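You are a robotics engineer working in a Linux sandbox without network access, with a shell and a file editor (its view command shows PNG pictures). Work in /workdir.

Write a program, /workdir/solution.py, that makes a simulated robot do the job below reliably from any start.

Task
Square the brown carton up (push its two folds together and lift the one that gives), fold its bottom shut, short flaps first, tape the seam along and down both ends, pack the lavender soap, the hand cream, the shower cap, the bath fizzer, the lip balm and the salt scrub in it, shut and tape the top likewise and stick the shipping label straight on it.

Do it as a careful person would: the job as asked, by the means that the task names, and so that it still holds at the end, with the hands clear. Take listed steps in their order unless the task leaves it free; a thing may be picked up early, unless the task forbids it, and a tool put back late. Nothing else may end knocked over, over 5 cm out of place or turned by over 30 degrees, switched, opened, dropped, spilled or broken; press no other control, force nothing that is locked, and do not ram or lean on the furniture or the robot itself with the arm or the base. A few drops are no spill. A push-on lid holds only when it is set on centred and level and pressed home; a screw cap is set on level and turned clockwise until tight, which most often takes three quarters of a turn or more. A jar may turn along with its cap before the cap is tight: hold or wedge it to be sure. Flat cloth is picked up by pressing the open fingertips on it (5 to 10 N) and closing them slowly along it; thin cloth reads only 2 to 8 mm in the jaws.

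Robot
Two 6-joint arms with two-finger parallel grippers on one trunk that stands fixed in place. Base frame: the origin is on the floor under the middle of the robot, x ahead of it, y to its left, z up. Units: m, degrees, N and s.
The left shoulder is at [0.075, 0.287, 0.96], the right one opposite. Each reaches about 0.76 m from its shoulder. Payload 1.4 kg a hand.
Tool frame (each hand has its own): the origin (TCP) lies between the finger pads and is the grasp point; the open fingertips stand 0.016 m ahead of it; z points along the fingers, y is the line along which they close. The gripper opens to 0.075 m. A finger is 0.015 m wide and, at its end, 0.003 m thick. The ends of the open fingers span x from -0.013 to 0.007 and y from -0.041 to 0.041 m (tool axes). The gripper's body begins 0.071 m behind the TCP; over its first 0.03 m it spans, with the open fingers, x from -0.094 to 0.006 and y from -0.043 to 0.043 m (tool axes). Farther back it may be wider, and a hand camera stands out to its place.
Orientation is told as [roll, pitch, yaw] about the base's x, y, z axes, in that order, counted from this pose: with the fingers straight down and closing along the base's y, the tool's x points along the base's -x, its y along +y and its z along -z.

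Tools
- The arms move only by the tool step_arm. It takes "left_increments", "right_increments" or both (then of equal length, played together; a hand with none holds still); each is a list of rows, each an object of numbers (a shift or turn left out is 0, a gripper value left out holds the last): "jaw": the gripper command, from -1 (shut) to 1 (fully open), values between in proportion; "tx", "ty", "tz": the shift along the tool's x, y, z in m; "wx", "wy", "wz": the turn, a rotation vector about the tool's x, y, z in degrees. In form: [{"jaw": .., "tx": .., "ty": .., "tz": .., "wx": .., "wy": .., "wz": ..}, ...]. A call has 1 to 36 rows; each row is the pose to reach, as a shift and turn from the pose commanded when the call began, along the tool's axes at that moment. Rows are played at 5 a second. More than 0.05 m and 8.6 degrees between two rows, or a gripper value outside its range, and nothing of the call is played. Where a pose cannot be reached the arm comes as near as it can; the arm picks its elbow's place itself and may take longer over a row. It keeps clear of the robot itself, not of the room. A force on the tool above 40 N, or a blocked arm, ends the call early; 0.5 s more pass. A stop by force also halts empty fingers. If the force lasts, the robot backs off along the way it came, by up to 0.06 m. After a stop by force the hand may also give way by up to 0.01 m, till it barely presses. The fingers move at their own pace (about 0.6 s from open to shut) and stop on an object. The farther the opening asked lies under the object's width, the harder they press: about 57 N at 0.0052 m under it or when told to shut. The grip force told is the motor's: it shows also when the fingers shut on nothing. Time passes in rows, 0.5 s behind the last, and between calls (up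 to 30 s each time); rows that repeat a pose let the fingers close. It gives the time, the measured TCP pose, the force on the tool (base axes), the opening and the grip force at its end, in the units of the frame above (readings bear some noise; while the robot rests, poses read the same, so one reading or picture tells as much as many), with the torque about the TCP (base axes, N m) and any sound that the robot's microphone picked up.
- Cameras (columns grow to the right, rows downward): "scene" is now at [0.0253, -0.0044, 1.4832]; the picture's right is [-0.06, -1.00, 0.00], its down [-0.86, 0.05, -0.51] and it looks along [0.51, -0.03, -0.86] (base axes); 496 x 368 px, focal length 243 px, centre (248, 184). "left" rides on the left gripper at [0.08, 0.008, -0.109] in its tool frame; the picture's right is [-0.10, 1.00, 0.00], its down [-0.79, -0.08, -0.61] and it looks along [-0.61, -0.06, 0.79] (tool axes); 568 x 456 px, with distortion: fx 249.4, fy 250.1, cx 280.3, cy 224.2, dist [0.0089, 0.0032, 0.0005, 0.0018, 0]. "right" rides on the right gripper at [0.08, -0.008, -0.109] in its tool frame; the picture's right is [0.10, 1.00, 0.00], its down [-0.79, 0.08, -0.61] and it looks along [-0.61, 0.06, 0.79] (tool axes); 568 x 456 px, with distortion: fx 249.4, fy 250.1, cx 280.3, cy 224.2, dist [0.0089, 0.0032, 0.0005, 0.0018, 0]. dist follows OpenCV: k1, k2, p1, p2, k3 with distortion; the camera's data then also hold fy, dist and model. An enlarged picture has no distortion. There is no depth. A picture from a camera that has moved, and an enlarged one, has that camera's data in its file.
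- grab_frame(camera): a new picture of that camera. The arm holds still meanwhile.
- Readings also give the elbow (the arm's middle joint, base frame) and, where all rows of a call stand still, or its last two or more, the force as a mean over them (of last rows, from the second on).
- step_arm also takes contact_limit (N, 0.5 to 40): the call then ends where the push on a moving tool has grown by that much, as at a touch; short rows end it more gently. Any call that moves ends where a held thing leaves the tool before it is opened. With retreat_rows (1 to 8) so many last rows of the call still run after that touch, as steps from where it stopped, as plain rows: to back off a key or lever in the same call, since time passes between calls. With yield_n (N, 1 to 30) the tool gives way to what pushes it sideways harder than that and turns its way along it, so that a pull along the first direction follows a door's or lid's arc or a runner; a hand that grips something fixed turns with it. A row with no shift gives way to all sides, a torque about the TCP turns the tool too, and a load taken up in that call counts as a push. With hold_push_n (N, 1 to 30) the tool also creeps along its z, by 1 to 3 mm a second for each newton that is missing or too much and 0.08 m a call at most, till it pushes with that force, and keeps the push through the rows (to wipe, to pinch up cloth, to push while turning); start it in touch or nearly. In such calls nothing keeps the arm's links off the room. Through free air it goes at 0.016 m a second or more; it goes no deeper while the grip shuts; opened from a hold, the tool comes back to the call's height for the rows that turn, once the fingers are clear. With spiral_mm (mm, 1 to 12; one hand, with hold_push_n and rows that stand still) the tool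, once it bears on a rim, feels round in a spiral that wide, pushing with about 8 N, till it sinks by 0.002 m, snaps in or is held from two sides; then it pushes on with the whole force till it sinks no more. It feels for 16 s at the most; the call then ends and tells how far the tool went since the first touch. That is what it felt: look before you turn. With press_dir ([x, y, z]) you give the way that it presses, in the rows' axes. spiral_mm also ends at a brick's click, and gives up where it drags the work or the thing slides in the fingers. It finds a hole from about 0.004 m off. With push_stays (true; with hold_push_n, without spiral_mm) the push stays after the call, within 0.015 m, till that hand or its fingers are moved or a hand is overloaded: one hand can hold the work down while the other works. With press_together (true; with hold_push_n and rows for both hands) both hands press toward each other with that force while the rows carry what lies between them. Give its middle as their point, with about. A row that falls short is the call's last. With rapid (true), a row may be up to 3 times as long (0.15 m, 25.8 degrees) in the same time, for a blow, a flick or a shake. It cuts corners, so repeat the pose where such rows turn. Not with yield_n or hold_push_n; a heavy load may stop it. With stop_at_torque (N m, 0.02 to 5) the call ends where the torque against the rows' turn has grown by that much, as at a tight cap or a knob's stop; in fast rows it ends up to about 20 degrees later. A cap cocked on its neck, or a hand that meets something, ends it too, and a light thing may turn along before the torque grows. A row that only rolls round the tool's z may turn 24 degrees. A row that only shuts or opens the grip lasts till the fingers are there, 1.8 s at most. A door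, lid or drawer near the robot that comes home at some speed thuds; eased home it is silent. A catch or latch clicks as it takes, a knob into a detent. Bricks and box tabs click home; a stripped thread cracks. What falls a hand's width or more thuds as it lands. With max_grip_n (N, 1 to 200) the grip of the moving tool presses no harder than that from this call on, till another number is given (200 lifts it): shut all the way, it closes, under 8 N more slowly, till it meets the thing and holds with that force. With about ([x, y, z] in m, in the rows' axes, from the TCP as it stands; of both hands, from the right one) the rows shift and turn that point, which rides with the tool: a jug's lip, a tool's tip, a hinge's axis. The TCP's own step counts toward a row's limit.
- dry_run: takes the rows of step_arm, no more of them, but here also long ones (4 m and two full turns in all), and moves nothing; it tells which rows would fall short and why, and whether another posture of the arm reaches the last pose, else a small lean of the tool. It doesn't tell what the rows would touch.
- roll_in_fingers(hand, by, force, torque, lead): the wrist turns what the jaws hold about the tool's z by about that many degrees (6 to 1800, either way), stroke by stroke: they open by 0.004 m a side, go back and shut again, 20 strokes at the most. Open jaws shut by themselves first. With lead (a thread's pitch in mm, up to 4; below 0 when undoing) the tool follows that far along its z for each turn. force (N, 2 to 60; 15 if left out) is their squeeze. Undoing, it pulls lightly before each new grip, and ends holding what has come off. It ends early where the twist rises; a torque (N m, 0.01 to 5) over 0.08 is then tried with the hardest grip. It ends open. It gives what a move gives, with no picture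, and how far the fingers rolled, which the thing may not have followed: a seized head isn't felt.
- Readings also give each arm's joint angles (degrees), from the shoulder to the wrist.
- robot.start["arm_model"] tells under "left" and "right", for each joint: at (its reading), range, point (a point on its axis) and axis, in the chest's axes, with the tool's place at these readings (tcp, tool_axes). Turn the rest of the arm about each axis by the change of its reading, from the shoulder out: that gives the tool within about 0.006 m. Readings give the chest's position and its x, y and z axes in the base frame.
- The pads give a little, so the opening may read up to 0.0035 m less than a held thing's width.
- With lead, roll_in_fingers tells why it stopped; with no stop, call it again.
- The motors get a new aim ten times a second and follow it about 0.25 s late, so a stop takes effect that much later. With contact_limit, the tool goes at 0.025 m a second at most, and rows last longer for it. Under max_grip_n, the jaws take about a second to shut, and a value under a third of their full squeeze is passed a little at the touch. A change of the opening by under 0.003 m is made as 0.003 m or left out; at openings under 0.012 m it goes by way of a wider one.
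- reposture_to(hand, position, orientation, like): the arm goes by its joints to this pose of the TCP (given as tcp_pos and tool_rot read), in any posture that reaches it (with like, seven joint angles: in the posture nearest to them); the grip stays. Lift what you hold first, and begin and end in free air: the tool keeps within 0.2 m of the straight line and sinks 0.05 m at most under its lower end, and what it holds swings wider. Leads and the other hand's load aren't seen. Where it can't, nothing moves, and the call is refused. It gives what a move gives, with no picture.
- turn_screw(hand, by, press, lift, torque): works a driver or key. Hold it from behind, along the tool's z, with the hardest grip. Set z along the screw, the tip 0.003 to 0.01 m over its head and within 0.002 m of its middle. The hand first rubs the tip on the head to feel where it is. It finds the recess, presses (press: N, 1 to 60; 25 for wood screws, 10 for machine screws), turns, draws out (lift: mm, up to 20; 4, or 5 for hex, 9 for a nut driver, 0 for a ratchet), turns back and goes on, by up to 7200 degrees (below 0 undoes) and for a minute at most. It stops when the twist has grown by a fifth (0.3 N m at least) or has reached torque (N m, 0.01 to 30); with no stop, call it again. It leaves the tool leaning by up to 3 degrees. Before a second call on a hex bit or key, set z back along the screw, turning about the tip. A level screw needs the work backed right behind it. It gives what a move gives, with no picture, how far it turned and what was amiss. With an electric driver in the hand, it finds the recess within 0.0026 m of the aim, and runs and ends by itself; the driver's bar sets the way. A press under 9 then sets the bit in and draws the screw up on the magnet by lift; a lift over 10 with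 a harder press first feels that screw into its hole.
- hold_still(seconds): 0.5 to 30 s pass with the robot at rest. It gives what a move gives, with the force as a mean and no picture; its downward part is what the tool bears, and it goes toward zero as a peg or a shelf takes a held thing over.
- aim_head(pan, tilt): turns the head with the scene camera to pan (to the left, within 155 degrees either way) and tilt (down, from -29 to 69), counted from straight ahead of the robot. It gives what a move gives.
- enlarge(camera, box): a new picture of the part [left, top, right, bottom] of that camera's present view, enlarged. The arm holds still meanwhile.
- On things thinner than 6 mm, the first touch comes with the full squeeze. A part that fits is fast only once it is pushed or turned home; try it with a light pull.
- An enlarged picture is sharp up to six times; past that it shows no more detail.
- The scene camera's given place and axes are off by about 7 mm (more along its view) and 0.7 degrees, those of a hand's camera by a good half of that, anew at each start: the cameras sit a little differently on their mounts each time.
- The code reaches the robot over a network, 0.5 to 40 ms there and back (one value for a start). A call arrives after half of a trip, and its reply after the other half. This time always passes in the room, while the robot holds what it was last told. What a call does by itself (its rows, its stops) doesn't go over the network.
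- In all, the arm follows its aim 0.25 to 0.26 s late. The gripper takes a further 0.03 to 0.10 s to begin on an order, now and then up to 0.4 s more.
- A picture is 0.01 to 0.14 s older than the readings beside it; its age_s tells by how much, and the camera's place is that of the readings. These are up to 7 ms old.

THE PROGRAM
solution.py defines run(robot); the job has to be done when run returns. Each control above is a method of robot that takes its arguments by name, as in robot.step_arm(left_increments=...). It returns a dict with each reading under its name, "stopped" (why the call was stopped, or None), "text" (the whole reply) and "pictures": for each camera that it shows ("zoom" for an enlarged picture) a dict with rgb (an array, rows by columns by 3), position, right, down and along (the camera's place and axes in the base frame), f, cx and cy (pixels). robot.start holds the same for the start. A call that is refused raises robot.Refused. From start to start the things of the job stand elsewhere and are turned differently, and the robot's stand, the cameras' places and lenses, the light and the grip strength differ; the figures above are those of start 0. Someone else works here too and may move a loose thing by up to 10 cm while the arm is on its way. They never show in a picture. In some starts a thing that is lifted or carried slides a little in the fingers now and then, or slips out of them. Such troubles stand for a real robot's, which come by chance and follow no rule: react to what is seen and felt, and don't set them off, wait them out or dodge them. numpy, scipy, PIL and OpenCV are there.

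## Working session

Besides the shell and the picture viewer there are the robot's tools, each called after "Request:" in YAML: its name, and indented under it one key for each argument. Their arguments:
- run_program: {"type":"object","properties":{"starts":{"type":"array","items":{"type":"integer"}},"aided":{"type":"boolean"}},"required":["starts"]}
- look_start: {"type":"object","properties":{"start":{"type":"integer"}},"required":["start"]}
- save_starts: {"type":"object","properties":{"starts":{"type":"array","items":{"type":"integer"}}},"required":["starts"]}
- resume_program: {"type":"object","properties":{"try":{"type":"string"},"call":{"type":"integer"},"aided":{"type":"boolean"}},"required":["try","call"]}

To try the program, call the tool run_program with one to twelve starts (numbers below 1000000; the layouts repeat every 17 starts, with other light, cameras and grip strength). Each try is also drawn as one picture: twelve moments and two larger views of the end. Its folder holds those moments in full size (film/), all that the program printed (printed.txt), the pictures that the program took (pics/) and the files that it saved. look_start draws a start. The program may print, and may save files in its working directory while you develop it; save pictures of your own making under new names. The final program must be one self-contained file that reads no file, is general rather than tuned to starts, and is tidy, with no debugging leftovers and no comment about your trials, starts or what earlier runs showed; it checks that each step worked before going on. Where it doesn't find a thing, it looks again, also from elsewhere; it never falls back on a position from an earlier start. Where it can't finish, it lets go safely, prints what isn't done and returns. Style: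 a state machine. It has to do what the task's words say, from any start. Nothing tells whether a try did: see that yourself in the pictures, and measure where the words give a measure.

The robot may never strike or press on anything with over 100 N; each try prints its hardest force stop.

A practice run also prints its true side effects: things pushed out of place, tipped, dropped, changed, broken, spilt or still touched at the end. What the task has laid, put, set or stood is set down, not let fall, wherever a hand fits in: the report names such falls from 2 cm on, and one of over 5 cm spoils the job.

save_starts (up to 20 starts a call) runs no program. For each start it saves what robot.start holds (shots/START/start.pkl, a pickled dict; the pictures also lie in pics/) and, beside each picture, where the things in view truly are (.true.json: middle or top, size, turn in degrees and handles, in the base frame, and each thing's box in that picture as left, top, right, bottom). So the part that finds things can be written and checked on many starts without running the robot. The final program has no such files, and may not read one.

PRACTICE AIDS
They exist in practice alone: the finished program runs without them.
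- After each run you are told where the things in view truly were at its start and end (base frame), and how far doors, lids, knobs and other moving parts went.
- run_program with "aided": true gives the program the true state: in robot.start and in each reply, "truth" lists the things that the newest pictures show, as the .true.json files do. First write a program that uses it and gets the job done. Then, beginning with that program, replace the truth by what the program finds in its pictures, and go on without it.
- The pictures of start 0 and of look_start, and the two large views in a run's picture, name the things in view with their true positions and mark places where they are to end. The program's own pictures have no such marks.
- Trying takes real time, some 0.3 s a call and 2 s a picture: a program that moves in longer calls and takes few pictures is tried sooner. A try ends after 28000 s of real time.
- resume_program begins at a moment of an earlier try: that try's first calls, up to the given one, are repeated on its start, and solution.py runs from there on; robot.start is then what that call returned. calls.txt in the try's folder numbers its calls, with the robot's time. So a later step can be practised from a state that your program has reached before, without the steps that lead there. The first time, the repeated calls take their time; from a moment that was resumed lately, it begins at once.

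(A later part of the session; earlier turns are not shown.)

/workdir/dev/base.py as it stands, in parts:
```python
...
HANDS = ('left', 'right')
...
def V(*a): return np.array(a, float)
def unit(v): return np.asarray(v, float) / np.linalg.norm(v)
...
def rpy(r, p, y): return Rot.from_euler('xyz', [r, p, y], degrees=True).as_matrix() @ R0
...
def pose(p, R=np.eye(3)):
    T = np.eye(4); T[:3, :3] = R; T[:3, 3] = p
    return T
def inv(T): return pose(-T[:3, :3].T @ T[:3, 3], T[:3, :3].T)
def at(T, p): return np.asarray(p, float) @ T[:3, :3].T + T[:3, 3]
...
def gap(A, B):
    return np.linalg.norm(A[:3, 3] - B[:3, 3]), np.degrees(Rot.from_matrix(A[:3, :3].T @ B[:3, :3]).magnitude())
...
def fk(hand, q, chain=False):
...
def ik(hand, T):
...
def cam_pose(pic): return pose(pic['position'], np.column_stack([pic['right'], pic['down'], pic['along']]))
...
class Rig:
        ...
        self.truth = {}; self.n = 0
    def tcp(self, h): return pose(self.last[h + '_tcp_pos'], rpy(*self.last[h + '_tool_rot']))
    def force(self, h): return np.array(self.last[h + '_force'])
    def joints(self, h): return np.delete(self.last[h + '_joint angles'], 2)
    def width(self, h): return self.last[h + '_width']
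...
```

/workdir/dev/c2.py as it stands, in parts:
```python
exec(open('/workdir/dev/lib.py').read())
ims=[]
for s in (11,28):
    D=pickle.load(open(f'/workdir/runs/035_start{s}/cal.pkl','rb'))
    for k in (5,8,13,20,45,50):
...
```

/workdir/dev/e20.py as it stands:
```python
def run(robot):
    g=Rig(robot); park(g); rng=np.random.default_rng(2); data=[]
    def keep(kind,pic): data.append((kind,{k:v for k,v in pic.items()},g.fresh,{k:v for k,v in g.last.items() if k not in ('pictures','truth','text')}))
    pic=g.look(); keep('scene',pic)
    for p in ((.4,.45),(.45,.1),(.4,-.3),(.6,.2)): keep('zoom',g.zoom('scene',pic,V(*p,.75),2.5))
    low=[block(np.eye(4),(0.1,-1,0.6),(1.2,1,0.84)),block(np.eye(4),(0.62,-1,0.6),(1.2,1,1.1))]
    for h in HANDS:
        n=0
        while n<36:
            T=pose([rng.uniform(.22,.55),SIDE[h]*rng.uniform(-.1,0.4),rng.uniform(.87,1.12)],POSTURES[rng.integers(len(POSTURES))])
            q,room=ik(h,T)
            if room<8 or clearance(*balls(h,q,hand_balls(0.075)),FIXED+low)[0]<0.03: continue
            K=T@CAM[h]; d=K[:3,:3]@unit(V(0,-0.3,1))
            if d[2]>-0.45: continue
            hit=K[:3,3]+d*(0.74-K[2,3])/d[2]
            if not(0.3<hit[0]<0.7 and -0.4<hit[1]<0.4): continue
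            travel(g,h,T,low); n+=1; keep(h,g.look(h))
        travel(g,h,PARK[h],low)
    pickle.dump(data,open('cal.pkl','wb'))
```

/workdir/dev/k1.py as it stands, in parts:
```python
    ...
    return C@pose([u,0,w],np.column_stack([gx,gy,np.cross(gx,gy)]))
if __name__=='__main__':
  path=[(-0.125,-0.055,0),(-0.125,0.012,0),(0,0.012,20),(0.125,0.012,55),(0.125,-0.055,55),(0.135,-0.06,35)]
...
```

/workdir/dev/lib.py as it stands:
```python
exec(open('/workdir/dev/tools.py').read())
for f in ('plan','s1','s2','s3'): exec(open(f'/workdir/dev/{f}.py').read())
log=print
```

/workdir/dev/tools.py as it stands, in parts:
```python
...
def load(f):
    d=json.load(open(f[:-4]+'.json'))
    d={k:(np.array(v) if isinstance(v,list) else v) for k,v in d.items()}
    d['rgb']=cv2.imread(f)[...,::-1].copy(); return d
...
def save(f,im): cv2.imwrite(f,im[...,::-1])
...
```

View /workdir/pics/m.png

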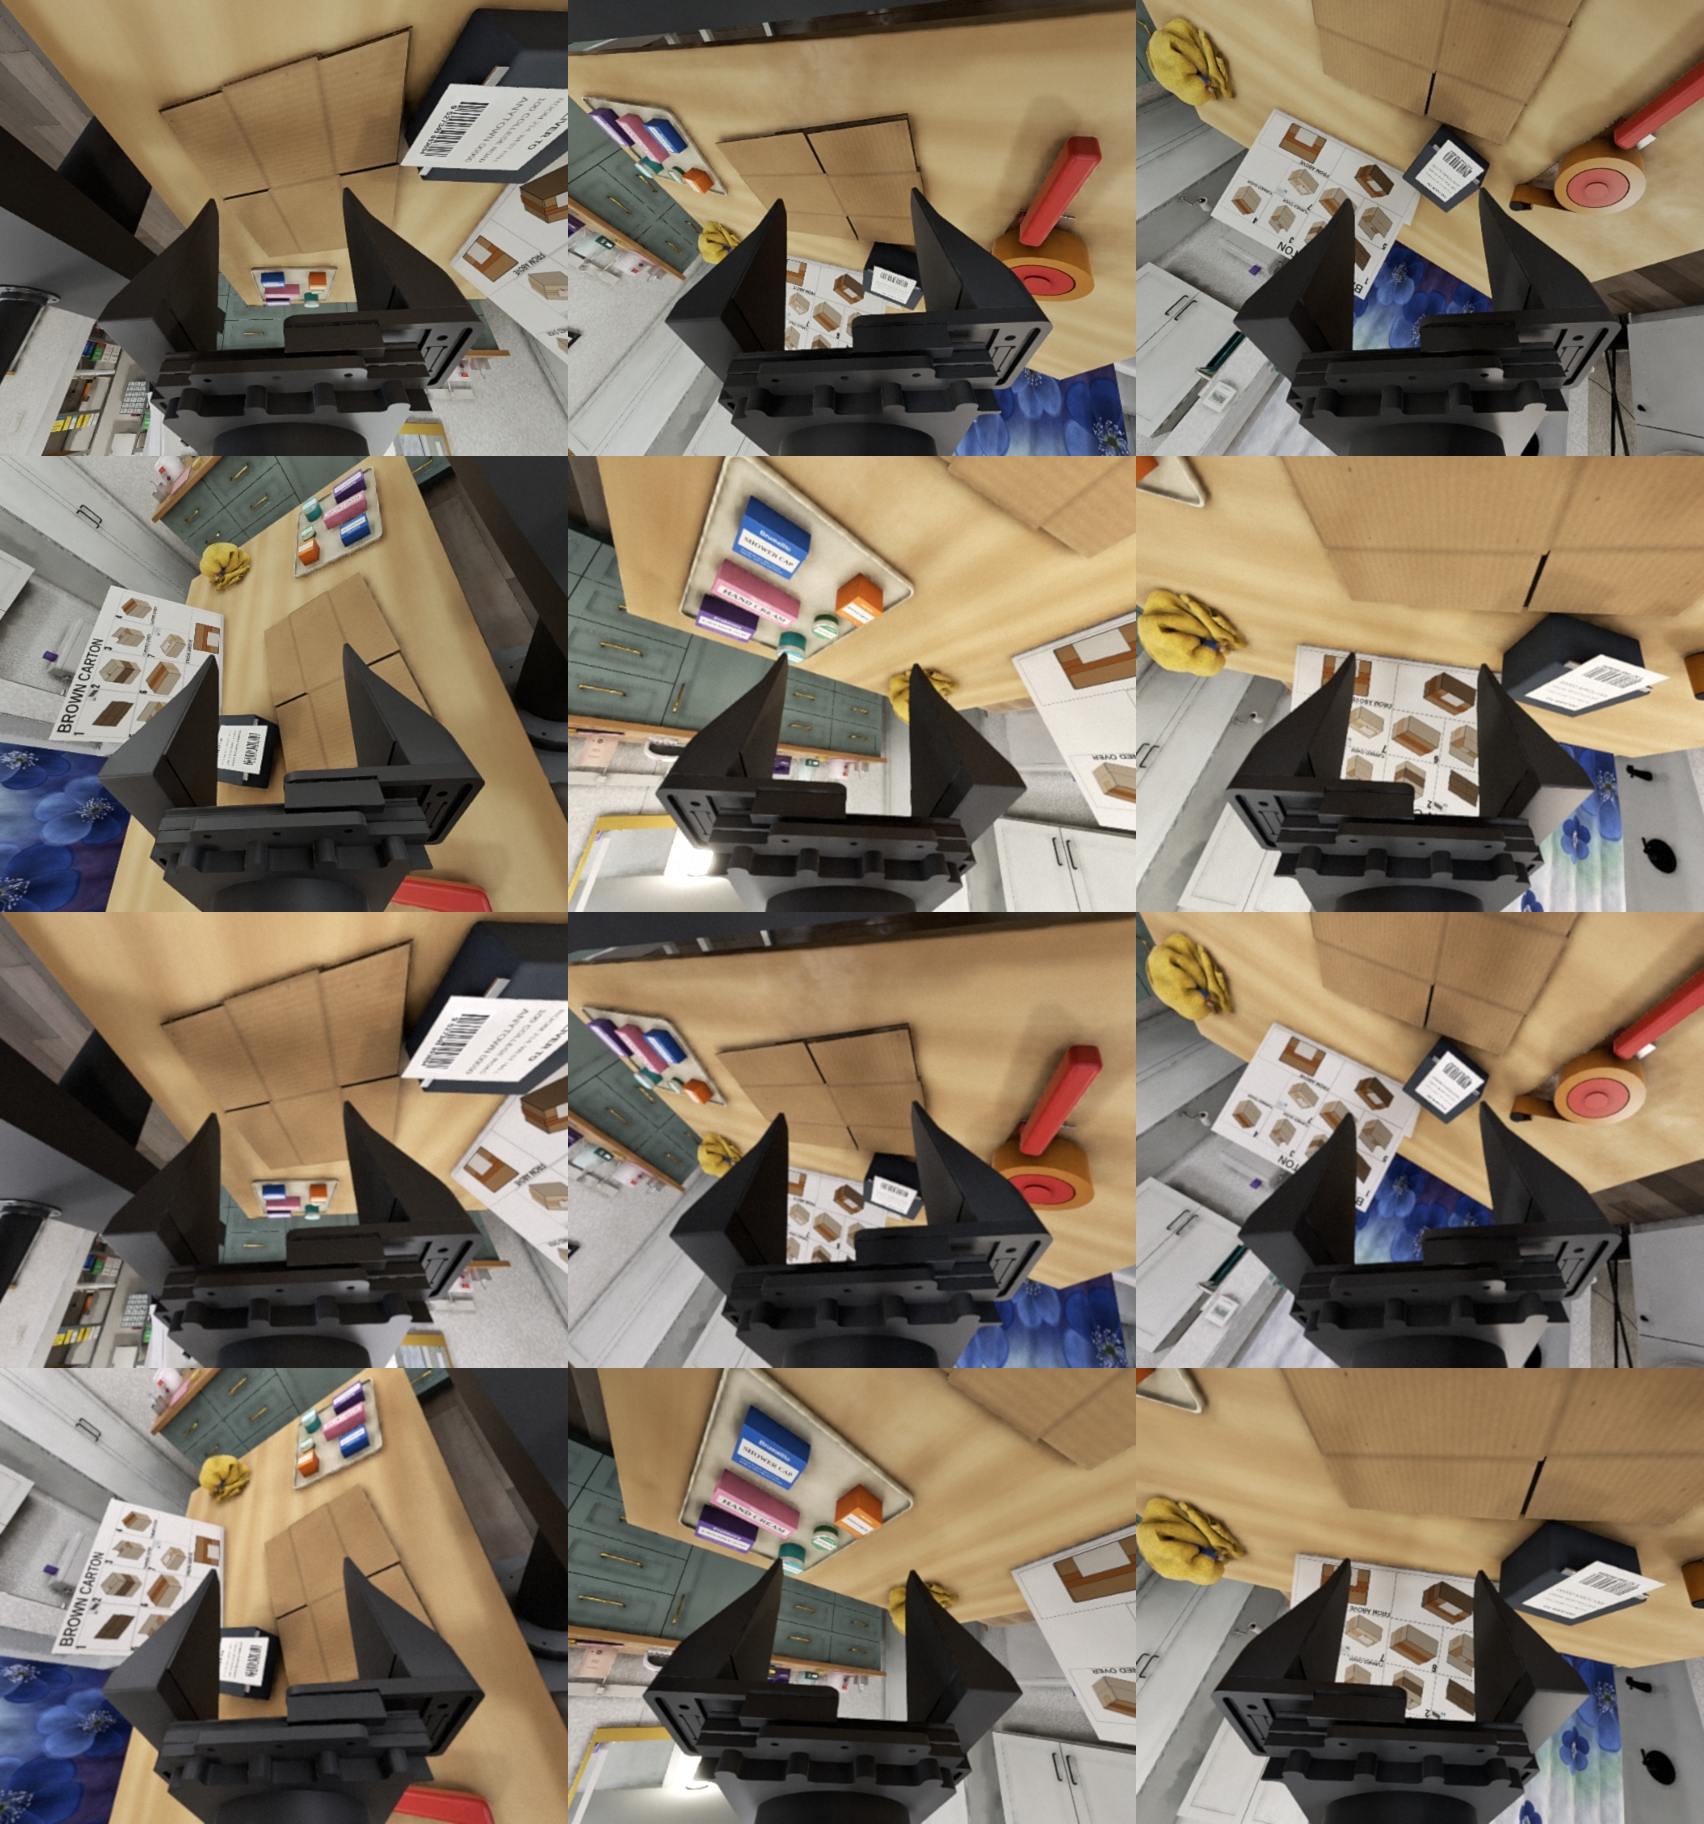

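```bash
cd /workdir; cat > dev/c3.py <<'E'
exec(open('/workdir/dev/lib.py').read())
import sys, scipy.sparse as sp, scipy.sparse.linalg as spl
from scipy.sparse.csgraph import connected_components
def feats(pic,hand):
    g=cv2.cvtColor(pic['rgb'],cv2.COLOR_RGB2GRAY); m=np.full(g.shape,255,np.uint8)
    if hand:
        cv2.fillPoly(m,[np.array([[70,330],[200,175],[235,180],[235,310],[335,310],[335,180],[365,175],[500,320],[450,456],[130,456]])],0)
    k,d=cv2.SIFT_create(contrastThreshold=0.02,enable_precise_upscale=True).detectAndCompute(g,m)
    uv=np.array([p.pt for p in k])+0.5
    K=np.array([[pic['f'],0,pic['cx']],[0,pic.get('fy',pic['f']),pic['cy']],[0,0,1]])
    xy=cv2.undistortPoints(uv[:,None],K,np.array(pic.get('dist',np.zeros(5))))[:,0]
    d=np.sqrt(d/d.sum(1,keepdims=True))
    return xy,d.astype(np.float32)
def tracks(pics,F):
    off=np.r_[0,np.cumsum([len(f[0]) for f in F])]; E=[]
    P=[cam_pose(p) for p in pics]
    for i in range(len(pics)):
        for j in range(i):
            S=F[i][1]@F[j][1].T; b=S.argmax(1); a=np.arange(len(b)); s1=S[a,b]; mut=S.argmax(0)[b]==a
            S[a,b]=0; s2=S.max(1); ok=mut&((1-s1)<0.6*(1-s2)); a,b=a[ok],b[ok]
            if len(a)<12: continue
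            u=np.c_[F[i][0][a],np.ones(len(a))]; v=np.c_[F[j][0][b],np.ones(len(a))]
            ru=u@P[i][:3,:3].T; rv=v@P[j][:3,:3].T; t=unit(P[j][:3,3]-P[i][:3,3]+1e-6)
            n=np.cross(t,ru); n/=np.linalg.norm(n,axis=1,keepdims=True)
            ok=np.abs((n*rv).sum(1))/np.linalg.norm(rv,axis=1)<0.15; a,b=a[ok],b[ok]
            if len(a)<12: continue
            _,m=cv2.findEssentialMat(F[i][0][a],F[j][0][b],np.eye(3),cv2.RANSAC,0.999,0.004)
            if m is None or m.sum()<12: continue
            m=m[:,0]>0; E.append(np.c_[off[i]+a[m],off[j]+b[m]])
    E=np.concatenate(E); n,lab=connected_components(sp.coo_matrix((np.ones(len(E)),E.T),(off[-1],)*2),directed=False)
    cam=np.repeat(np.arange(len(pics)),np.diff(off)); xy=np.concatenate([f[0] for f in F])
    cnt=np.bincount(lab); uniq=np.bincount(np.unique(np.c_[lab,cam],axis=0)[:,0])
    ok=((cnt>=3)&(cnt<=uniq*1.2))[lab]
    return cam[ok],np.unique(lab[ok],return_inverse=True)[1],xy[ok]
def triang(P,cam,pt,xy):
    r=np.einsum('nij,nj->ni',P[cam,:3,:3],np.c_[xy,np.ones(len(xy))]); r/=np.linalg.norm(r,axis=1,keepdims=True)
    A=np.eye(3)-r[:,:,None]*r[:,None]+1e-4*np.eye(3); b=np.einsum('nij,nj->ni',A,P[cam,:3,3])+1e-4*r
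    n=pt.max()+1; AA=np.zeros((n,3,3)); bb=np.zeros((n,3)); np.add.at(AA,pt,A); np.add.at(bb,pt,b)
    return np.linalg.solve(AA,bb[...,None])[...,0]
def skew(v):
    S=np.zeros(v.shape+(3,)); S[...,0,1]=-v[...,2];S[...,0,2]=v[...,1];S[...,1,2]=-v[...,0]; return S-np.swapaxes(S,-1,-2)
def bundle(P0,cam,pt,xy,fs):
    P=P0.copy(); Xp=triang(P,cam,pt,xy); nc=len(P); n=len(Xp)
    for it,c in enumerate([30,20,10,10,6,4,3,2,2,1.5,1,1,1,1,.7,.7,.7,.7,.7,.7,.7,.7]):
        if it in (3,6,9): Xp=triang(P,cam,pt,xy)
        R=P[cam,:3,:3]; d=Xp[pt]-P[cam,:3,3]; q=np.einsum('nji,nj->ni',R,d); z=np.maximum(q[:,2],0.03)
        e=(q[:,:2]/z[:,None]-xy)*fs[cam,None]; en=np.linalg.norm(e,axis=1); w=(q[:,2]>0.03)/np.sqrt(1+(en/c)**2)/0.4
        Dq=np.zeros((len(z),2,3)); Dq[:,0,0]=Dq[:,1,1]=1/z; Dq[:,:,2]=-q[:,:2]/z[:,None]**2; Dq*=(fs[cam]*w)[:,None,None]
        Jp=Dq@R.transpose(0,2,1); Jc=np.concatenate([-Jp,Jp@skew(d)],2); r=(e*w[:,None]).ravel()
        rows=np.arange(2*len(z)).reshape(-1,2,1)
        A=sp.csr_matrix((Jc.ravel(),(np.broadcast_to(rows,Jc.shape).ravel(),np.broadcast_to((6*cam[:,None]+np.arange(6))[:,None],Jc.shape).ravel())),(len(r),6*nc))
        B=sp.csr_matrix((Jp.ravel(),(np.broadcast_to(rows,Jp.shape).ravel(),np.broadcast_to((3*pt[:,None]+np.arange(3))[:,None],Jp.shape).ravel())),(len(r),3*n))
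        H=np.zeros((n,3,3)); np.add.at(H,pt,Jp.transpose(0,2,1)@Jp); dist=np.linalg.norm(Xp-V(.4,0,.9),axis=1)+0.3
        Hi=sp.bsr_matrix((np.linalg.inv(H+np.eye(3)*(30/dist**2)[:,None,None]),np.arange(n),np.arange(n+1)))
        W=A.T@B; pr=np.tile(np.r_[[1/0.01**2]*3,[1/0.05**2]*3],nc)
        dv=np.c_[P[:,:3,3]-P0[:,:3,3],Rot.from_matrix(P[:,:3,:3]@P0[:,:3,:3].transpose(0,2,1)).as_rotvec()].ravel()
        S=(A.T@A-W@Hi@W.T).toarray(); gb=B.T@r
        dc=-np.linalg.solve(S+np.diag(pr),A.T@r-W@(Hi@gb)+pr*dv); dp=-(Hi@(gb+W.T@dc))
        dc=dc.reshape(-1,6); P[:,:3,3]+=dc[:,:3]; P[:,:3,:3]=Rot.from_rotvec(dc[:,3:]).as_matrix()@P[:,:3,:3]; Xp+=dp.reshape(-1,3)
    print('median px',np.median(en),'inl',(en<1).mean(),np.bincount(cam[en<1]))
    return P,Xp,S
if __name__=='__main__':
  for s in map(int,sys.argv[1:]):
    D=pickle.load(open(glob.glob(f'/workdir/runs/*_start{s}/cal.pkl')[-1],'rb')); pics=[d[1] for d in D]; t=time.time()
    F=[feats(d[1],d[0] in HANDS) for d in D]; cam,pt,xy=tracks(pics,F); print(len(cam),pt.max(),time.time()-t)
    P0=np.array([cam_pose(p) for p in pics]); P0[:,:3,:3]=Rot.from_matrix(P0[:,:3,:3]).as_matrix()
    P,Xp,S=bundle(P0,cam,pt,xy,np.array([min(p['f'],300) for p in pics])); print(time.time()-t)
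    pickle.dump((P0,P,Xp,S,cam,pt,xy),open(f'/workdir/dev/ba{s}.pkl','wb'))
E
python3 dev/c3.py 11 28
```

```text
12043 1938 18.001436710357666
median px 0.4086574683495751 inl 0.7346176201943038 [110  53  76  58 107  27 106 139  86  12  33  59  27 159  41  73  88 210 222  12 244  57  33 112 119 119   9 122 133 134  15 137 109 226  51   1 203  54 140
  37  45  86 114  34 248 104 170 286 103  99 122 150 238 198 148 275  79 133 232  90  71 156 167 284  68 186   7  70 163  93 275  22  70 176  51  49 232]
18.912941694259644
12404 1963 17.399818420410156
median px 0.41802947331534485 inl 0.7299258303772976 [114  63 105  81 114  41 120 181  87  16  64  59  30 163  39  83  90 223 267  20 287  70  64 113 139 137  11 122 125 174  23 150 128 232  51   6 174  74 162
  60  94  92  96  25 215  68 149 268 116 102 123 127 231 197 143 254  77 111 237  78  69 153 135 283  76 210   0  67 141  78 244  16  63 129  50  49 226]
18.31478214263916
```

```bash
cd /workdir; cat > dev/c4.py <<'E'
exec(open('/workdir/dev/lib.py').read())
import matplotlib; matplotlib.use('Agg'); import matplotlib.pyplot as plt
def gtorque(h,q):
    def U(q):
        T,p=fk(h,q,True)
        return 9.81*(1.0*(p[0][2]+p[1][2])/2+0.9*(p[1][2]+p[2][2])/2+0.4*p[2][2]+0.4*p[3][2]+0.75*at(T,[-0.04,0,-0.09])[2]+0.05*at(T,[0.085,0,-0.12])[2])
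    return np.array([-(U(q+0.01*e)-U(q))/np.radians(0.01) for e in np.eye(6)])
fig,ax=plt.subplots(4,6,figsize=(18,10))
for a,s in enumerate((11,28)):
    D=pickle.load(open(f'/workdir/runs/035_start{s}/cal.pkl','rb')); P0,P,Xp,S,cam,pt,xy=pickle.load(open(f'/workdir/dev/ba{s}.pkl','rb'))
    good=np.bincount(cam)>45
    print('scene',(P[:5,:3,3]-P0[:5,:3,3])*1000,Rot.from_matrix(P[:5,:3,:3]@P0[:5,:3,:3].transpose(0,2,1)).as_rotvec(degrees=True))
    for b,h in enumerate(HANDS):
        rows=[]
        for i,d in enumerate(D):
            if d[0]!=h or not good[i]: continue
            T=pose(d[3][h+'_tcp_pos'],rpy(*d[3][h+'_tool_rot'])); K=inv(T)@P0[i]; Tt=P[i]@inv(K)
            q=ik(h,T)[0]; rows.append(np.r_[ik(h,Tt)[0]-q,gtorque(h,q),(Tt[:3,3]-T[:3,3])*1000,gap(T,Tt)[1],q-np.delete(d[3][h+'_joint angles'],2)])
        rows=np.array(rows); print(s,h,'tcp err mean',rows[:,12:16].mean(0),'sd',rows[:,12:16].std(0),'ik-read',rows[:,16:].mean(0),rows[:,16:].std(0))
        for j in range(6): ax[2*a+b,j].plot(rows[:,6+j] if j else np.arange(len(rows)),rows[:,j],'.'); ax[2*a+b,j].grid()
plt.tight_layout(); plt.savefig('/workdir/pics/m.png',dpi=80)
E
python3 dev/c4.py
```

```text
Traceback (most recent call last):
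  File "/workdir/dev/c4.py", line 2, in <module>
    import matplotlib; matplotlib.use('Agg'); import matplotlib.pyplot as plt
    ^^^^^^^^^^^^^^^^^
ModuleNotFoundError: No module named 'matplotlib'
```

View /workdir/pics/m.png

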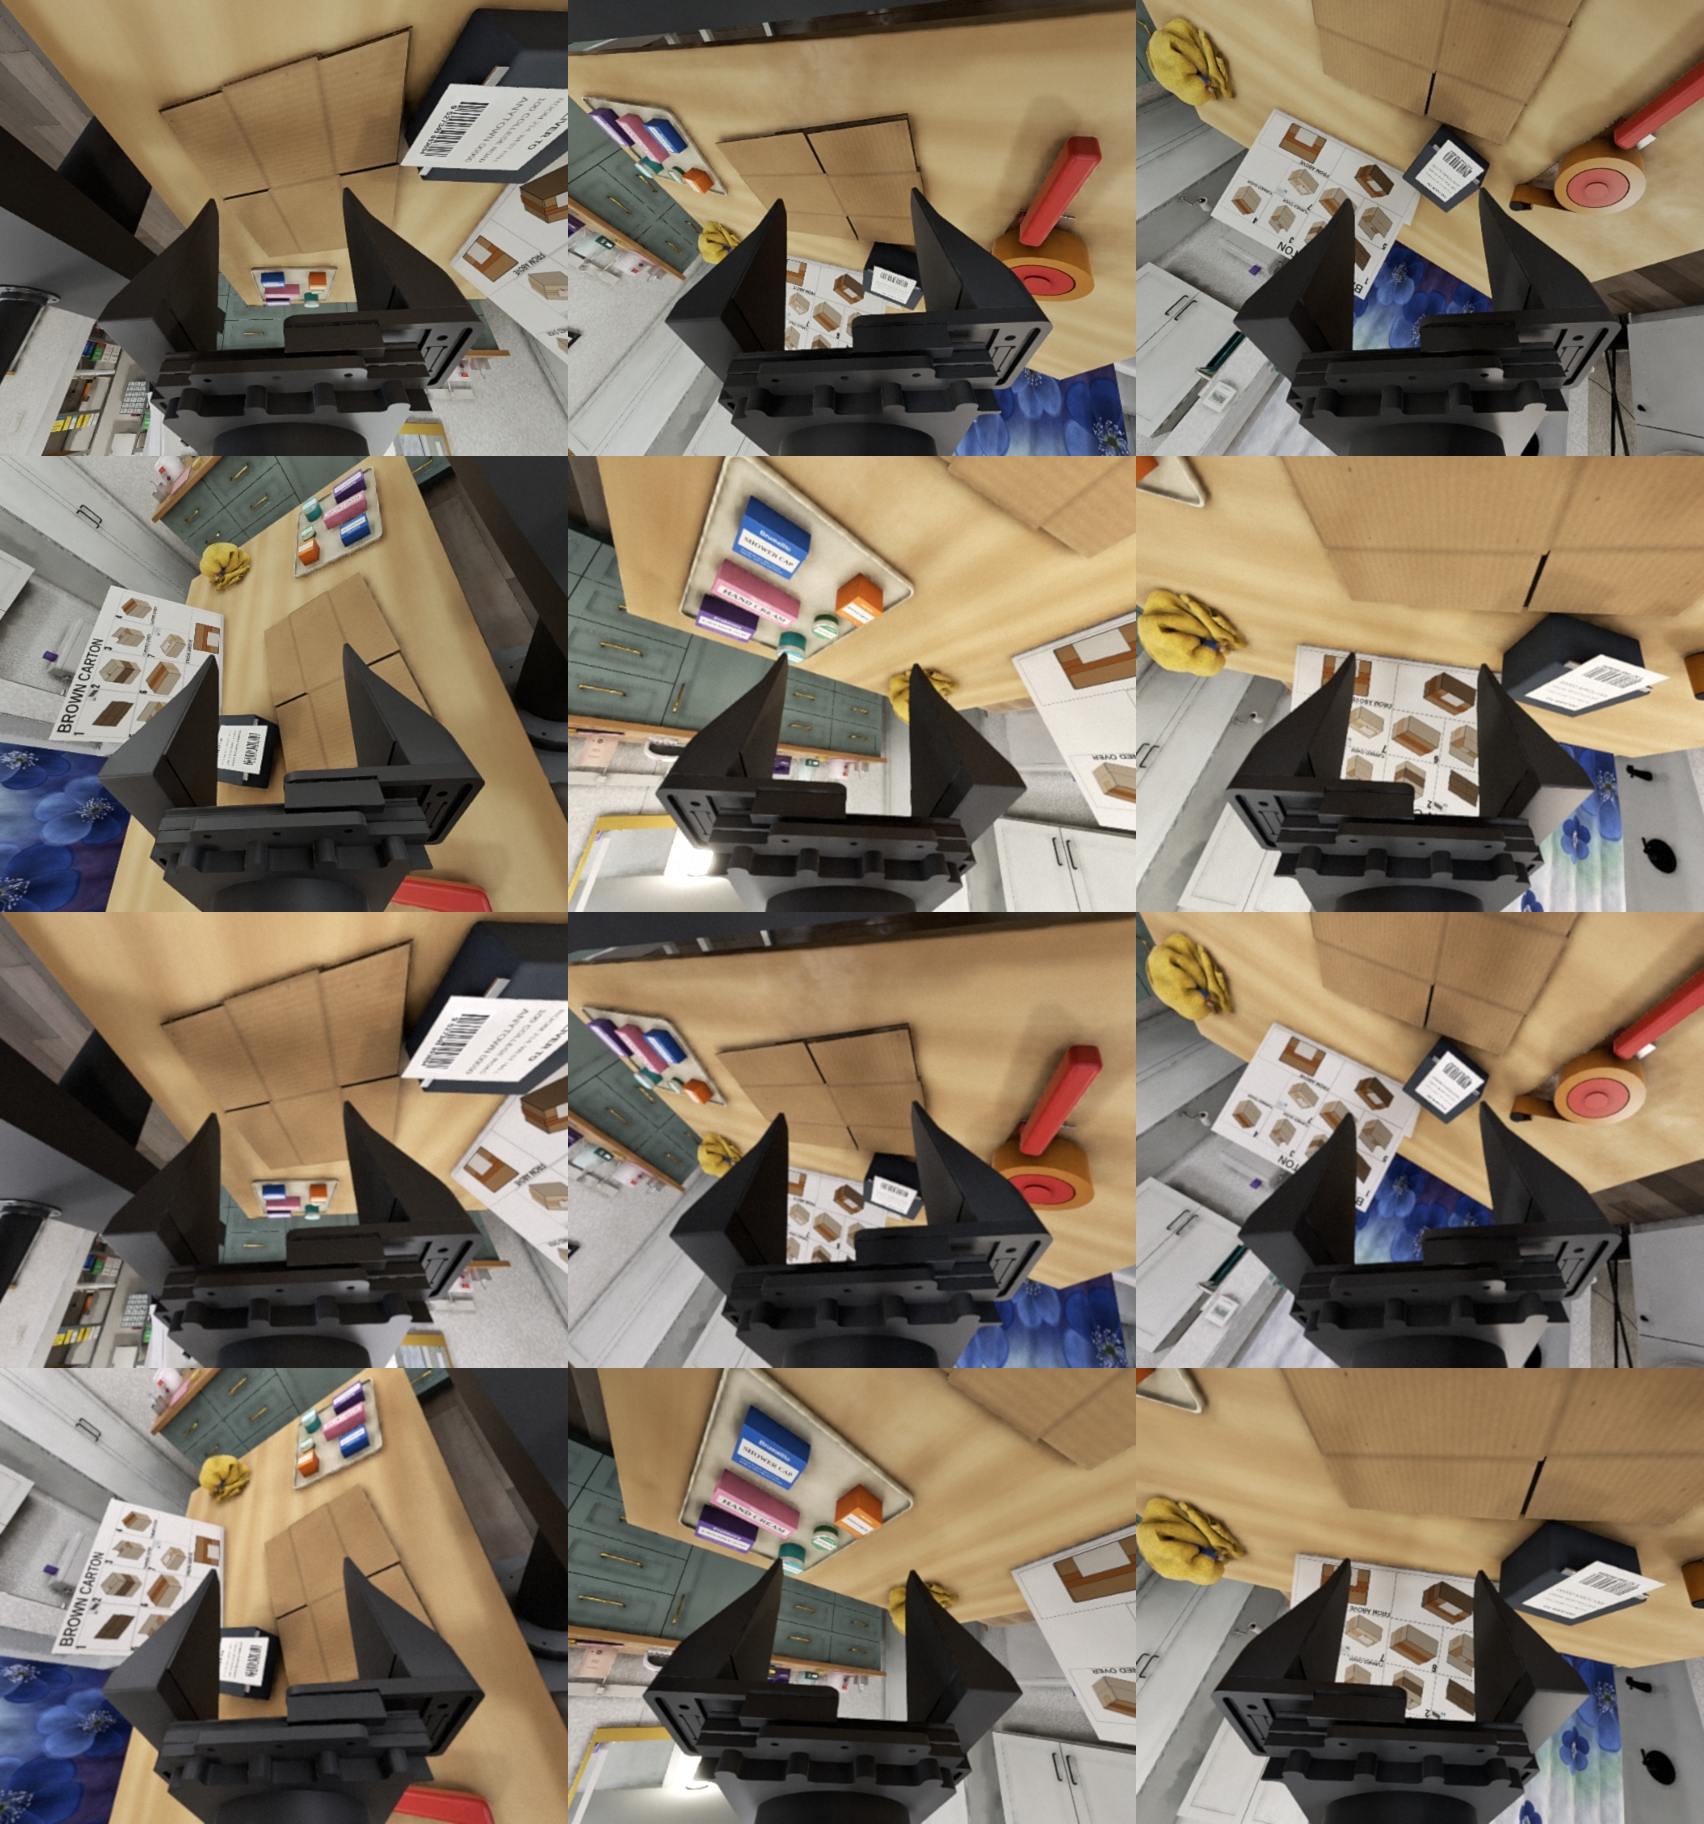

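```bash
cd /workdir; cat >> dev/tools.py <<'E'
def plots(grid,f='/workdir/pics/m.png',W=250,H=180):
    rows=[]
    for line in grid:
        row=[]
        for series in line:
            im=np.full((H,W,3),255,np.uint8); A=np.concatenate([np.c_[x,y] for x,y in series]); lo,hi=A.min(0),A.max(0)+1e-9
            for (x,y),c in zip(series,((0,0,255),(255,0,0),(0,150,0),(0,0,0))*3):
                for p in (np.c_[x,y]-lo)/(hi-lo): cv2.circle(im,(int(10+p[0]*(W-20)),int(H-18-p[1]*(H-36))),2,c,-1)
            cv2.putText(im,'y %.2f..%.2f'%(lo[1],hi[1]),(3,12),0,.45,(0,0,0)); cv2.putText(im,'x %.2f..%.2f'%(lo[0],hi[0]),(3,H-3),0,.45,(0,0,0)); im[0]=im[:,0]=0; row.append(im)
        rows.append(np.hstack(row))
    save(f,np.vstack(rows))
E
cat > dev/c4.py <<'E'
exec(open('/workdir/dev/lib.py').read())
from scipy.optimize import least_squares
def gtorque(h,q):
    def U(q):
        T,p=fk(h,q,True)
        return 9.81*(1.0*(p[0][2]+p[1][2])/2+0.9*(p[1][2]+p[2][2])/2+0.4*p[2][2]+0.4*p[3][2]+0.75*at(T,[-0.04,0,-0.09])[2]+0.05*at(T,[0.085,0,-0.12])[2])
    return np.array([-(U(q+0.01*e)-U(q))/np.radians(0.01) for e in np.eye(6)])
def small(v): return pose(v[:3]/1000,Rot.from_rotvec(v[3:],degrees=True).as_matrix())
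G=[]
for a,s in enumerate((11,28)):
    D=pickle.load(open(f'/workdir/runs/035_start{s}/cal.pkl','rb')); P0,P,Xp,S,cam,pt,xy=pickle.load(open(f'/workdir/dev/ba{s}.pkl','rb'))
    good=np.bincount(cam)>60; I=[i for i,d in enumerate(D) if d[0] in HANDS and good[i]]
    H=[D[i][0] for i in I]; T=[pose(D[i][3][h+'_tcp_pos'],rpy(*D[i][3][h+'_tool_rot'])) for i,h in zip(I,H)]
    K=[inv(t)@P0[i] for t,i in zip(T,I)]; Q=[ik(h,t)[0] for h,t in zip(H,T)]; tau=[gtorque(h,q) for h,q in zip(H,Q)]
    def true(x,n):
        U=small(x[:6])@P[I[n]]; U[:3,3]=V(.4,0,.8)+(U[:3,3]-V(.4,0,.8))*(1+x[6]/1000); y=x[7:].reshape(2,-1)[HANDS.index(H[n])]
        return U@inv(K[n]@small(y[:6])),y
    def res(x):
        out=[]
        for n in range(len(I)):
            U,y=true(x,n); M=fk(H[n],Q[n]+y[6:12]+y[12:18]*tau[n]+y[18:24]*np.tanh(tau[n]/0.03))
            out+=[*((U[:3,3]-M[:3,3])*1000/1.5),*Rot.from_matrix(U[:3,:3]@M[:3,:3].T).as_rotvec(degrees=True)/0.4]
        y=x[7:].reshape(2,-1)
        return np.r_[out,(y/np.r_[[3]*3,[.4]*3,[2]*6,[.3]*3,[3]*3,[.1]*3,[1]*3]).ravel()]
    r=least_squares(res,np.zeros(7+48),loss='soft_l1'); x=r.x; print(s,'gauge',x[:7]); e=r.fun[:6*len(I)].reshape(-1,6); print('resid sd mm/deg',e.std(0)*np.r_[[1.5]*3,[.4]*3])
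    U=small(x[:6])@P[0]; U[:3,3]=V(.4,0,.8)+(U[:3,3]-V(.4,0,.8))*(1+x[6]/1000); print('head',(U[:3,3]-P0[0,:3,3])*1000,Rot.from_matrix(U[:3,:3]@P0[0,:3,:3].T).as_rotvec(degrees=True))
    for b,h in enumerate(HANDS):
        print(x[7:].reshape(2,4,6)[b].round(2))
        rows=np.array([np.r_[ik(h,true(x,n)[0])[0]-Q[n],tau[n],(true(x,n)[0][:3,3]-T[n][:3,3])*1000,gap(true(x,n)[0],T[n])[1],Q[n]] for n in range(len(I)) if H[n]==h])
        print(h,'tcp err mean',rows[:,12:16].mean(0),'sd',rows[:,12:16].std(0))
        G.append([[(rows[:,6+j] if j else rows[:,16],rows[:,j])] for j in range(6)])
plots(G)
E
python3 dev/c4.py
```

```text
11 gauge [-29.2257   3.296    3.8671   0.1442   1.4442  -0.2527   3.134 ]
resid sd mm/deg [0.5742 0.7099 0.5837 0.1016 0.0956 0.1281]
head [ 6.9715 -6.5271 -6.4435] [-0.6125  1.0585 -0.4519]
[[ 1.32 -0.14  1.04  0.26 -0.02 -0.01]
 [-0.12  0.51 -0.4   2.43 -0.18 -1.53]
 [-0.    0.03 -0.01  0.61  0.96  0.37]
 [ 0.    0.   -0.    0.11  0.05 -0.01]]
left tcp err mean [-5.5745  2.7483 -5.1792  2.9444] sd [2.4862 3.3875 3.5391 0.9213]
[[-1.34 -4.07 -4.03  0.1   0.    0.04]
 [-0.08  0.13  0.35  1.42 -0.2  -0.47]
 [-0.    0.03 -0.01  0.42  0.64  0.63]
 [ 0.    0.    0.    0.02  0.14  0.03]]
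right tcp err mean [-5.5242 -2.2918 -5.2508  2.3032] sd [1.8985 2.8461 2.2879 0.3015]
28 gauge [-27.9561   2.8709   2.7686   0.0736   1.3535  -0.3315   9.0308]
resid sd mm/deg [0.4814 0.6809 0.4896 0.0938 0.0786 0.1229]
head [-8.1175  2.4264 10.1442] [-0.1721  0.9803  0.4898]
[[-0.1  -0.5  -0.12  0.3   0.09  0.15]
 [-0.08  0.57 -0.44  2.38 -0.16 -1.82]
 [ 0.    0.04  0.01  0.48  0.88  0.2 ]
 [ 0.    0.   -0.    0.16  0.05 -0.  ]]
left tcp err mean [-5.8417  2.2226 -5.4892  3.0402] sd [2.5896 3.4212 3.2361 1.0306]
[[ 1.23 -0.69 -1.93  0.19 -0.03 -0.1 ]
 [-0.14 -0.02  0.33  1.38 -0.2  -0.56]
 [ 0.    0.04  0.03  0.37  0.72  0.35]
 [ 0.   -0.    0.    0.02  0.14  0.01]]
right tcp err mean [-5.7249 -2.643  -5.4346  2.2855] sd [2.0841 3.0667 2.3457 0.3509]
```

```bash
cd /workdir/dev; sed -i 's/while n<36/while n<22/' e20.py; ./mk.sh base.py plan.py s1.py s2.py s3.py e20.py
```

```text
(no output)
```

Request:
run_program:
  starts: [0,5,1003]
  aided: true

```text
start 0: the program ran to its end; ended at 169 s after 97 calls; force stops 0; side effects: none; picture: runs/036_start0/film.png
truly, at the start (base frame, m): lavender soap middle [0.606, -0.259, 0.758], turned 125.0 degrees; brown carton inside top [0.436, 0.133, 0.818], turned -69.0 degrees; hand cream middle [0.526, -0.292, 0.759], turned 119.0 degrees; shower cap middle [0.464, -0.354, 0.757], turned 125.0 degrees; bath fizzer middle [0.403, -0.256, 0.762], turned 119.0 degrees; lip balm middle [0.471, -0.204, 0.754], turned 122.0 degrees; salt scrub middle [0.547, -0.172, 0.762], turned 122.0 degrees; brown carton left bottom flap middle [0.386, 0.151, 0.748], turned to 0.0 degrees (shut 90.0, open 0.0); brown carton front bottom flap middle [0.395, 0.117, 0.742], turned to 0.0 degrees (shut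 90.0, open 0.0); brown carton back bottom flap middle [0.449, -0.023, 0.751], turned to 0.0 degrees (shut 90.0, open 0.0); brown carton left wall middle [0.465, 0.182, 0.748], turned to 2.0 degrees (shut 90.0, open 0.0); brown carton right bottom flap middle [0.465, -0.054, 0.744], turned to -0.0 degrees (shut 90.0, open 0.0); brown carton back wall middle [0.532, 0.01, 0.751], turned to 178.0 degrees (shut 90.0, open 0.0); brown carton right wall middle [0.545, -0.023, 0.744], turned to 2.0 degrees (shut 90.0, open 0.0); brown carton left top flap middle [0.545, 0.213, 0.748], turned to 0.0 degrees (shut 90.0, open 0.0); gift tray middle [0.507, -0.262, 0.745], turned 122.0 degrees
truly, at the end (base frame, m): lavender soap middle [0.606, -0.259, 0.758], turned 125.0 degrees; brown carton inside top [0.436, 0.133, 0.818], turned -69.0 degrees; hand cream middle [0.526, -0.292, 0.759], turned 119.0 degrees; shower cap middle [0.464, -0.354, 0.757], turned 125.0 degrees; bath fizzer middle [0.403, -0.256, 0.762], turned 119.0 degrees; lip balm middle [0.471, -0.204, 0.754], turned 122.0 degrees; salt scrub middle [0.547, -0.172, 0.762], turned 122.0 degrees; shipping label middle [0.653, 0.327, 0.815], turned -89.0 degrees
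truly, parts that move: brown carton left bottom flap turns from 90 (shut) to 0 (open) degrees: 0 at the start, 0 to 0 on the way, 0 at the end; brown carton front bottom flap turns from 90 (shut) to 0 (open) degrees: 0 at the start, 0 to 0 on the way, 0 at the end; brown carton back bottom flap turns from 90 (shut) to 0 (open) degrees: 0 at the start, 0 to 0 on the way, 0 at the end; brown carton left wall turns from 90 (shut) to 0 (open) degrees: 2 at the start, 2 to 2 on the way, 2 at the end; brown carton right bottom flap turns from 90 (shut) to 0 (open) degrees: -0 at the start, -0 to -0 on the way, -0 at the end; brown carton back wall turns from 90 (shut) to 0 (open) degrees: 178 at the start, 178 to 178 on the way, 178 at the end; brown carton right wall turns from 90 (shut) to 0 (open) degrees: 2 at the start, 2 to 2 on the way, 2 at the end; brown carton left top flap turns from 90 (shut) to 0 (open) degrees: 0 at the start, 0 to 0 on the way, 0 at the end

start 5: the program ran to its end; ended at 167 s after 97 calls; force stops 0; side effects: none; picture: runs/036_start5/film.png
truly, at the start (base frame, m): lavender soap middle [0.514, -0.363, 0.758], turned 75.0 degrees; brown carton inside top [0.406, 0.161, 0.818], turned -98.0 degrees; hand cream middle [0.438, -0.322, 0.759], turned 69.0 degrees; shower cap middle [0.351, -0.314, 0.757], turned 75.0 degrees; bath fizzer middle [0.387, -0.205, 0.762], turned 69.0 degrees; lip balm middle [0.47, -0.224, 0.754], turned 72.0 degrees; salt scrub middle [0.544, -0.262, 0.762], turned 72.0 degrees; shipping label middle [0.637, 0.308, 0.815], turned -78.0 degrees; brown carton back bottom flap middle [0.34, 0.019, 0.751], turned to 0.0 degrees (shut 90.0, open 0.0); brown carton front bottom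 flap middle [0.362, 0.167, 0.742], turned to 0.0 degrees (shut 90.0, open 0.0); brown carton right bottom flap middle [0.339, -0.016, 0.744], turned to -0.0 degrees (shut 90.0, open 0.0); brown carton left bottom flap middle [0.371, 0.202, 0.748], turned to 0.0 degrees (shut 90.0, open 0.0); brown carton back wall middle [0.428, 0.006, 0.751], turned to 178.0 degrees (shut 90.0, open 0.0); brown carton right wall middle [0.423, -0.029, 0.744], turned to 2.0 degrees (shut 90.0, open 0.0); brown carton left wall middle [0.455, 0.189, 0.748], turned to 2.0 degrees (shut 90.0, open 0.0); brown carton back top flap middle [0.516, -0.006, 0.751], turned to 0.0 degrees (shut 90.0, open 0.0)
truly, at the end (base frame, m): lavender soap middle [0.514, -0.363, 0.758], turned 75.0 degrees; brown carton inside top [0.406, 0.161, 0.818], turned -98.0 degrees; hand cream middle [0.438, -0.322, 0.759], turned 69.0 degrees; shower cap middle [0.351, -0.314, 0.757], turned 75.0 degrees; bath fizzer middle [0.387, -0.205, 0.762], turned 69.0 degrees; lip balm middle [0.47, -0.224, 0.754], turned 72.0 degrees; salt scrub middle [0.544, -0.262, 0.762], turned 72.0 degrees; shipping label middle [0.637, 0.308, 0.815], turned -78.0 degrees
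truly, parts that move: brown carton back bottom flap turns from 90 (shut) to 0 (open) degrees: 0 at the start, 0 to 0 on the way, 0 at the end; brown carton front bottom flap turns from 90 (shut) to 0 (open) degrees: 0 at the start, 0 to 0 on the way, 0 at the end; brown carton right bottom flap turns from 90 (shut) to 0 (open) degrees: -0 at the start, -0 to -0 on the way, -0 at the end; brown carton left bottom flap turns from 90 (shut) to 0 (open) degrees: 0 at the start, 0 to 0 on the way, 0 at the end; brown carton back wall turns from 90 (shut) to 0 (open) degrees: 178 at the start, 178 to 178 on the way, 178 at the end; brown carton right wall turns from 90 (shut) to 0 (open) degrees: 2 at the start, 2 to 2 on the way, 2 at the end; brown carton left wall turns from 90 (shut) to 0 (open) degrees: 2 at the start, 2 to 2 on the way, 2 at the end; brown carton back top flap turns from 90 (shut) to 0 (open) degrees: 0 at the start, 0 to 0 on the way, 0 at the end

start 1003: the program ran to its end; ended at 166 s after 97 calls; force stops 0; side effects: none; picture: runs/036_start1003/film.png
truly, at the start (base frame, m): lavender soap middle [0.606, -0.259, 0.758], turned 125.0 degrees; brown carton inside top [0.436, 0.133, 0.818], turned -69.0 degrees; hand cream middle [0.526, -0.292, 0.759], turned 119.0 degrees; shower cap middle [0.464, -0.354, 0.757], turned 125.0 degrees; bath fizzer middle [0.403, -0.256, 0.762], turned 119.0 degrees; lip balm middle [0.471, -0.204, 0.754], turned 122.0 degrees; salt scrub middle [0.547, -0.172, 0.762], turned 122.0 degrees; shipping label middle [0.653, 0.327, 0.815], turned -89.0 degrees; brown carton left bottom flap middle [0.386, 0.151, 0.748], turned to 0.0 degrees (shut 90.0, open 0.0); brown carton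 front bottom flap middle [0.395, 0.117, 0.742], turned to 0.0 degrees (shut 90.0, open 0.0); brown carton left wall middle [0.465, 0.182, 0.748], turned to 2.0 degrees (shut 90.0, open 0.0); brown carton back bottom flap middle [0.449, -0.023, 0.751], turned to 0.0 degrees (shut 90.0, open 0.0); brown carton left top flap middle [0.545, 0.213, 0.748], turned to 0.0 degrees (shut 90.0, open 0.0); brown carton right bottom flap middle [0.465, -0.054, 0.744], turned to -0.0 degrees (shut 90.0, open 0.0); brown carton back wall middle [0.532, 0.01, 0.751], turned to 178.0 degrees (shut 90.0, open 0.0); brown carton front top flap middle [0.561, 0.181, 0.742], turned to 0.0 degrees (shut 90.0, open 0.0)
truly, at the end (base frame, m): lavender soap middle [0.606, -0.259, 0.758], turned 125.0 degrees; brown carton inside top [0.436, 0.133, 0.818], turned -69.0 degrees; hand cream middle [0.526, -0.292, 0.759], turned 119.0 degrees; shower cap middle [0.464, -0.354, 0.757], turned 125.0 degrees; bath fizzer middle [0.403, -0.256, 0.762], turned 119.0 degrees; lip balm middle [0.471, -0.204, 0.754], turned 122.0 degrees; salt scrub middle [0.547, -0.172, 0.762], turned 122.0 degrees; shipping label middle [0.653, 0.327, 0.815], turned -89.0 degrees
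truly, parts that move: brown carton left bottom flap turns from 90 (shut) to 0 (open) degrees: 0 at the start, 0 to 0 on the way, 0 at the end; brown carton front bottom flap turns from 90 (shut) to 0 (open) degrees: 0 at the start, 0 to 0 on the way, 0 at the end; brown carton left wall turns from 90 (shut) to 0 (open) degrees: 2 at the start, 2 to 2 on the way, 2 at the end; brown carton back bottom flap turns from 90 (shut) to 0 (open) degrees: 0 at the start, 0 to 0 on the way, 0 at the end; brown carton left top flap turns from 90 (shut) to 0 (open) degrees: 0 at the start, 0 to 0 on the way, 0 at the end; brown carton right bottom flap turns from 90 (shut) to 0 (open) degrees: -0 at the start, -0 to -0 on the way, -0 at the end; brown carton back wall turns from 90 (shut) to 0 (open) degrees: 178 at the start, 178 to 178 on the way, 178 at the end; brown carton front top flap turns from 90 (shut) to 0 (open) degrees: 0 at the start, 0 to 0 on the way, 0 at the end
```

```bash
cd /workdir; python3 dev/c3.py 0 5 1003 | grep -v '^ '; sed -i "s#for a,s in enumerate((11,28))#for a,s in enumerate((0,5,1003))#; s#open(f'/workdir/runs/035_start{s}/cal.pkl','rb')#open(glob.glob(f'/workdir/runs/*_start{s}/cal.pkl')[-1],'rb')#; s/>60/>35/" dev/c4.py; python3 dev/c4.py
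```

```text
5102 1015 7.6447913646698
median px 0.2988706736887963 inl 0.8092904743237946 [ 75  66 133  73 136   0  52 119  51  23  31  54  17  91  24  35  52 132 130  18 122  63  35  75  61  71  29 141 104 126  48 152 128  70 170  71  98 139  87
8.00211763381958
4719 929 7.311777830123901
median px 0.3415311210375728 inl 0.7861835134562407 [ 67  57 133  80 147   0  57 124  62   3  49  33  12  89  33  63  88 102  78   6 137  79  38  93  83  90   3  84  65 136  15  87  97  30 111  65  58 168  92
7.645364046096802
5069 995 7.225581407546997
median px 0.3344564519221049 inl 0.795423160386664 [ 72  58 117  69 144   0  66  90  69   5  23  20   2  87  34  56  80 115 131   2 153  71   9  95  69  80   4 129  82 120  78 143 101  66 164  51  74 152 102
7.5697948932647705
0 gauge [-28.3462  25.4629   6.7773   1.0051   1.3889  -1.4646  -3.8547]
resid sd mm/deg [1.0196 0.8655 0.7097 0.1262 0.1102 0.1173]
head [ 12.743   -5.2915 -10.3061] [-0.3383  1.1809 -1.1943]
[[ 2.1   3.42 -6.89 -0.05 -0.14 -0.21]
 [ 0.64 -0.51  0.42 -1.    0.08 -0.19]
 [ 0.    0.08  0.04  0.3   0.84 -0.02]
 [ 0.   -0.    0.    0.12  0.08  0.07]]
left tcp err mean [-1.297  -2.2656 -3.1866  0.9426] sd [2.3529 1.6226 1.7772 0.2568]
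[[-0.33 -1.77 -0.63  0.17 -0.23 -0.04]
 [-1.32  0.14 -0.09  1.03 -2.06  5.75]
 [-0.    0.03  0.14  0.3   0.42 -0.06]
 [-0.    0.   -0.    0.1   0.06  0.04]]
right tcp err mean [-4.8779 -3.6169 -5.0125  7.5212] sd [4.6571 4.0057 5.7261 0.7669]
5 gauge [ -1.0053   3.0766  -0.5196   0.1846   0.2125   0.0896 -10.6417]
resid sd mm/deg [0.6875 0.8665 0.4863 0.1188 0.1281 0.1088]
head [ 19.3371   2.9602 -10.4062] [0.7669 0.9415 0.1386]
[[ 0.    0.13 -0.01  0.48 -0.18 -0.14]
 [ 0.25 -0.24 -0.03 -1.24  0.29  0.12]
 [ 0.    0.06  0.07  0.28  0.05 -0.06]
 [ 0.   -0.   -0.    0.11  0.16 -0.01]]
left tcp err mean [ 1.4893 -1.2559 -2.2328  0.6483] sd [1.5251 1.6787 1.5108 0.3041]
[[-1.99  1.    5.57 -0.12 -0.4  -0.16]
 [-0.14 -0.04  0.05 -1.02 -0.58 -0.15]
 [-0.    0.04  0.01  0.31  0.87  0.2 ]
 [-0.   -0.    0.    0.12  0.05  0.08]]
right tcp err mean [ 1.9426  1.0779 -1.6325  0.8833] sd [1.3737 1.8697 1.2335 0.2202]
1003 gauge [-33.9004  14.4791   6.7201   0.413    1.7518  -2.1363   3.0807]
resid sd mm/deg [0.8687 0.8995 0.9345 0.133  0.1216 0.1222]
head [8.453  0.8021 0.4111] [ 0.5868  1.3122 -1.1391]
[[ 2.25  2.44  2.79  0.24  0.04 -0.05]
 [ 0.69 -0.66  0.62 -1.15  0.16  0.05]
 [ 0.    0.09  0.06  0.22  0.83 -0.04]
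 [-0.   -0.    0.    0.17  0.17  0.16]]
left tcp err mean [-2.6048 -2.0441 -4.2312  0.7868] sd [2.3649 1.8523 1.7667 0.2999]
[[-1.57 -3.45 -7.71  0.02 -0.22  0.02]
 [-1.23  0.21  0.04  1.33 -2.23  5.94]
 [ 0.    0.03  0.06  0.32  0.36  0.01]
 [-0.    0.    0.    0.02  0.04  0.08]]
right tcp err mean [-4.9111 -2.5424 -3.5782  7.6826] sd [4.786  3.8333 5.8316 0.768 ]
```

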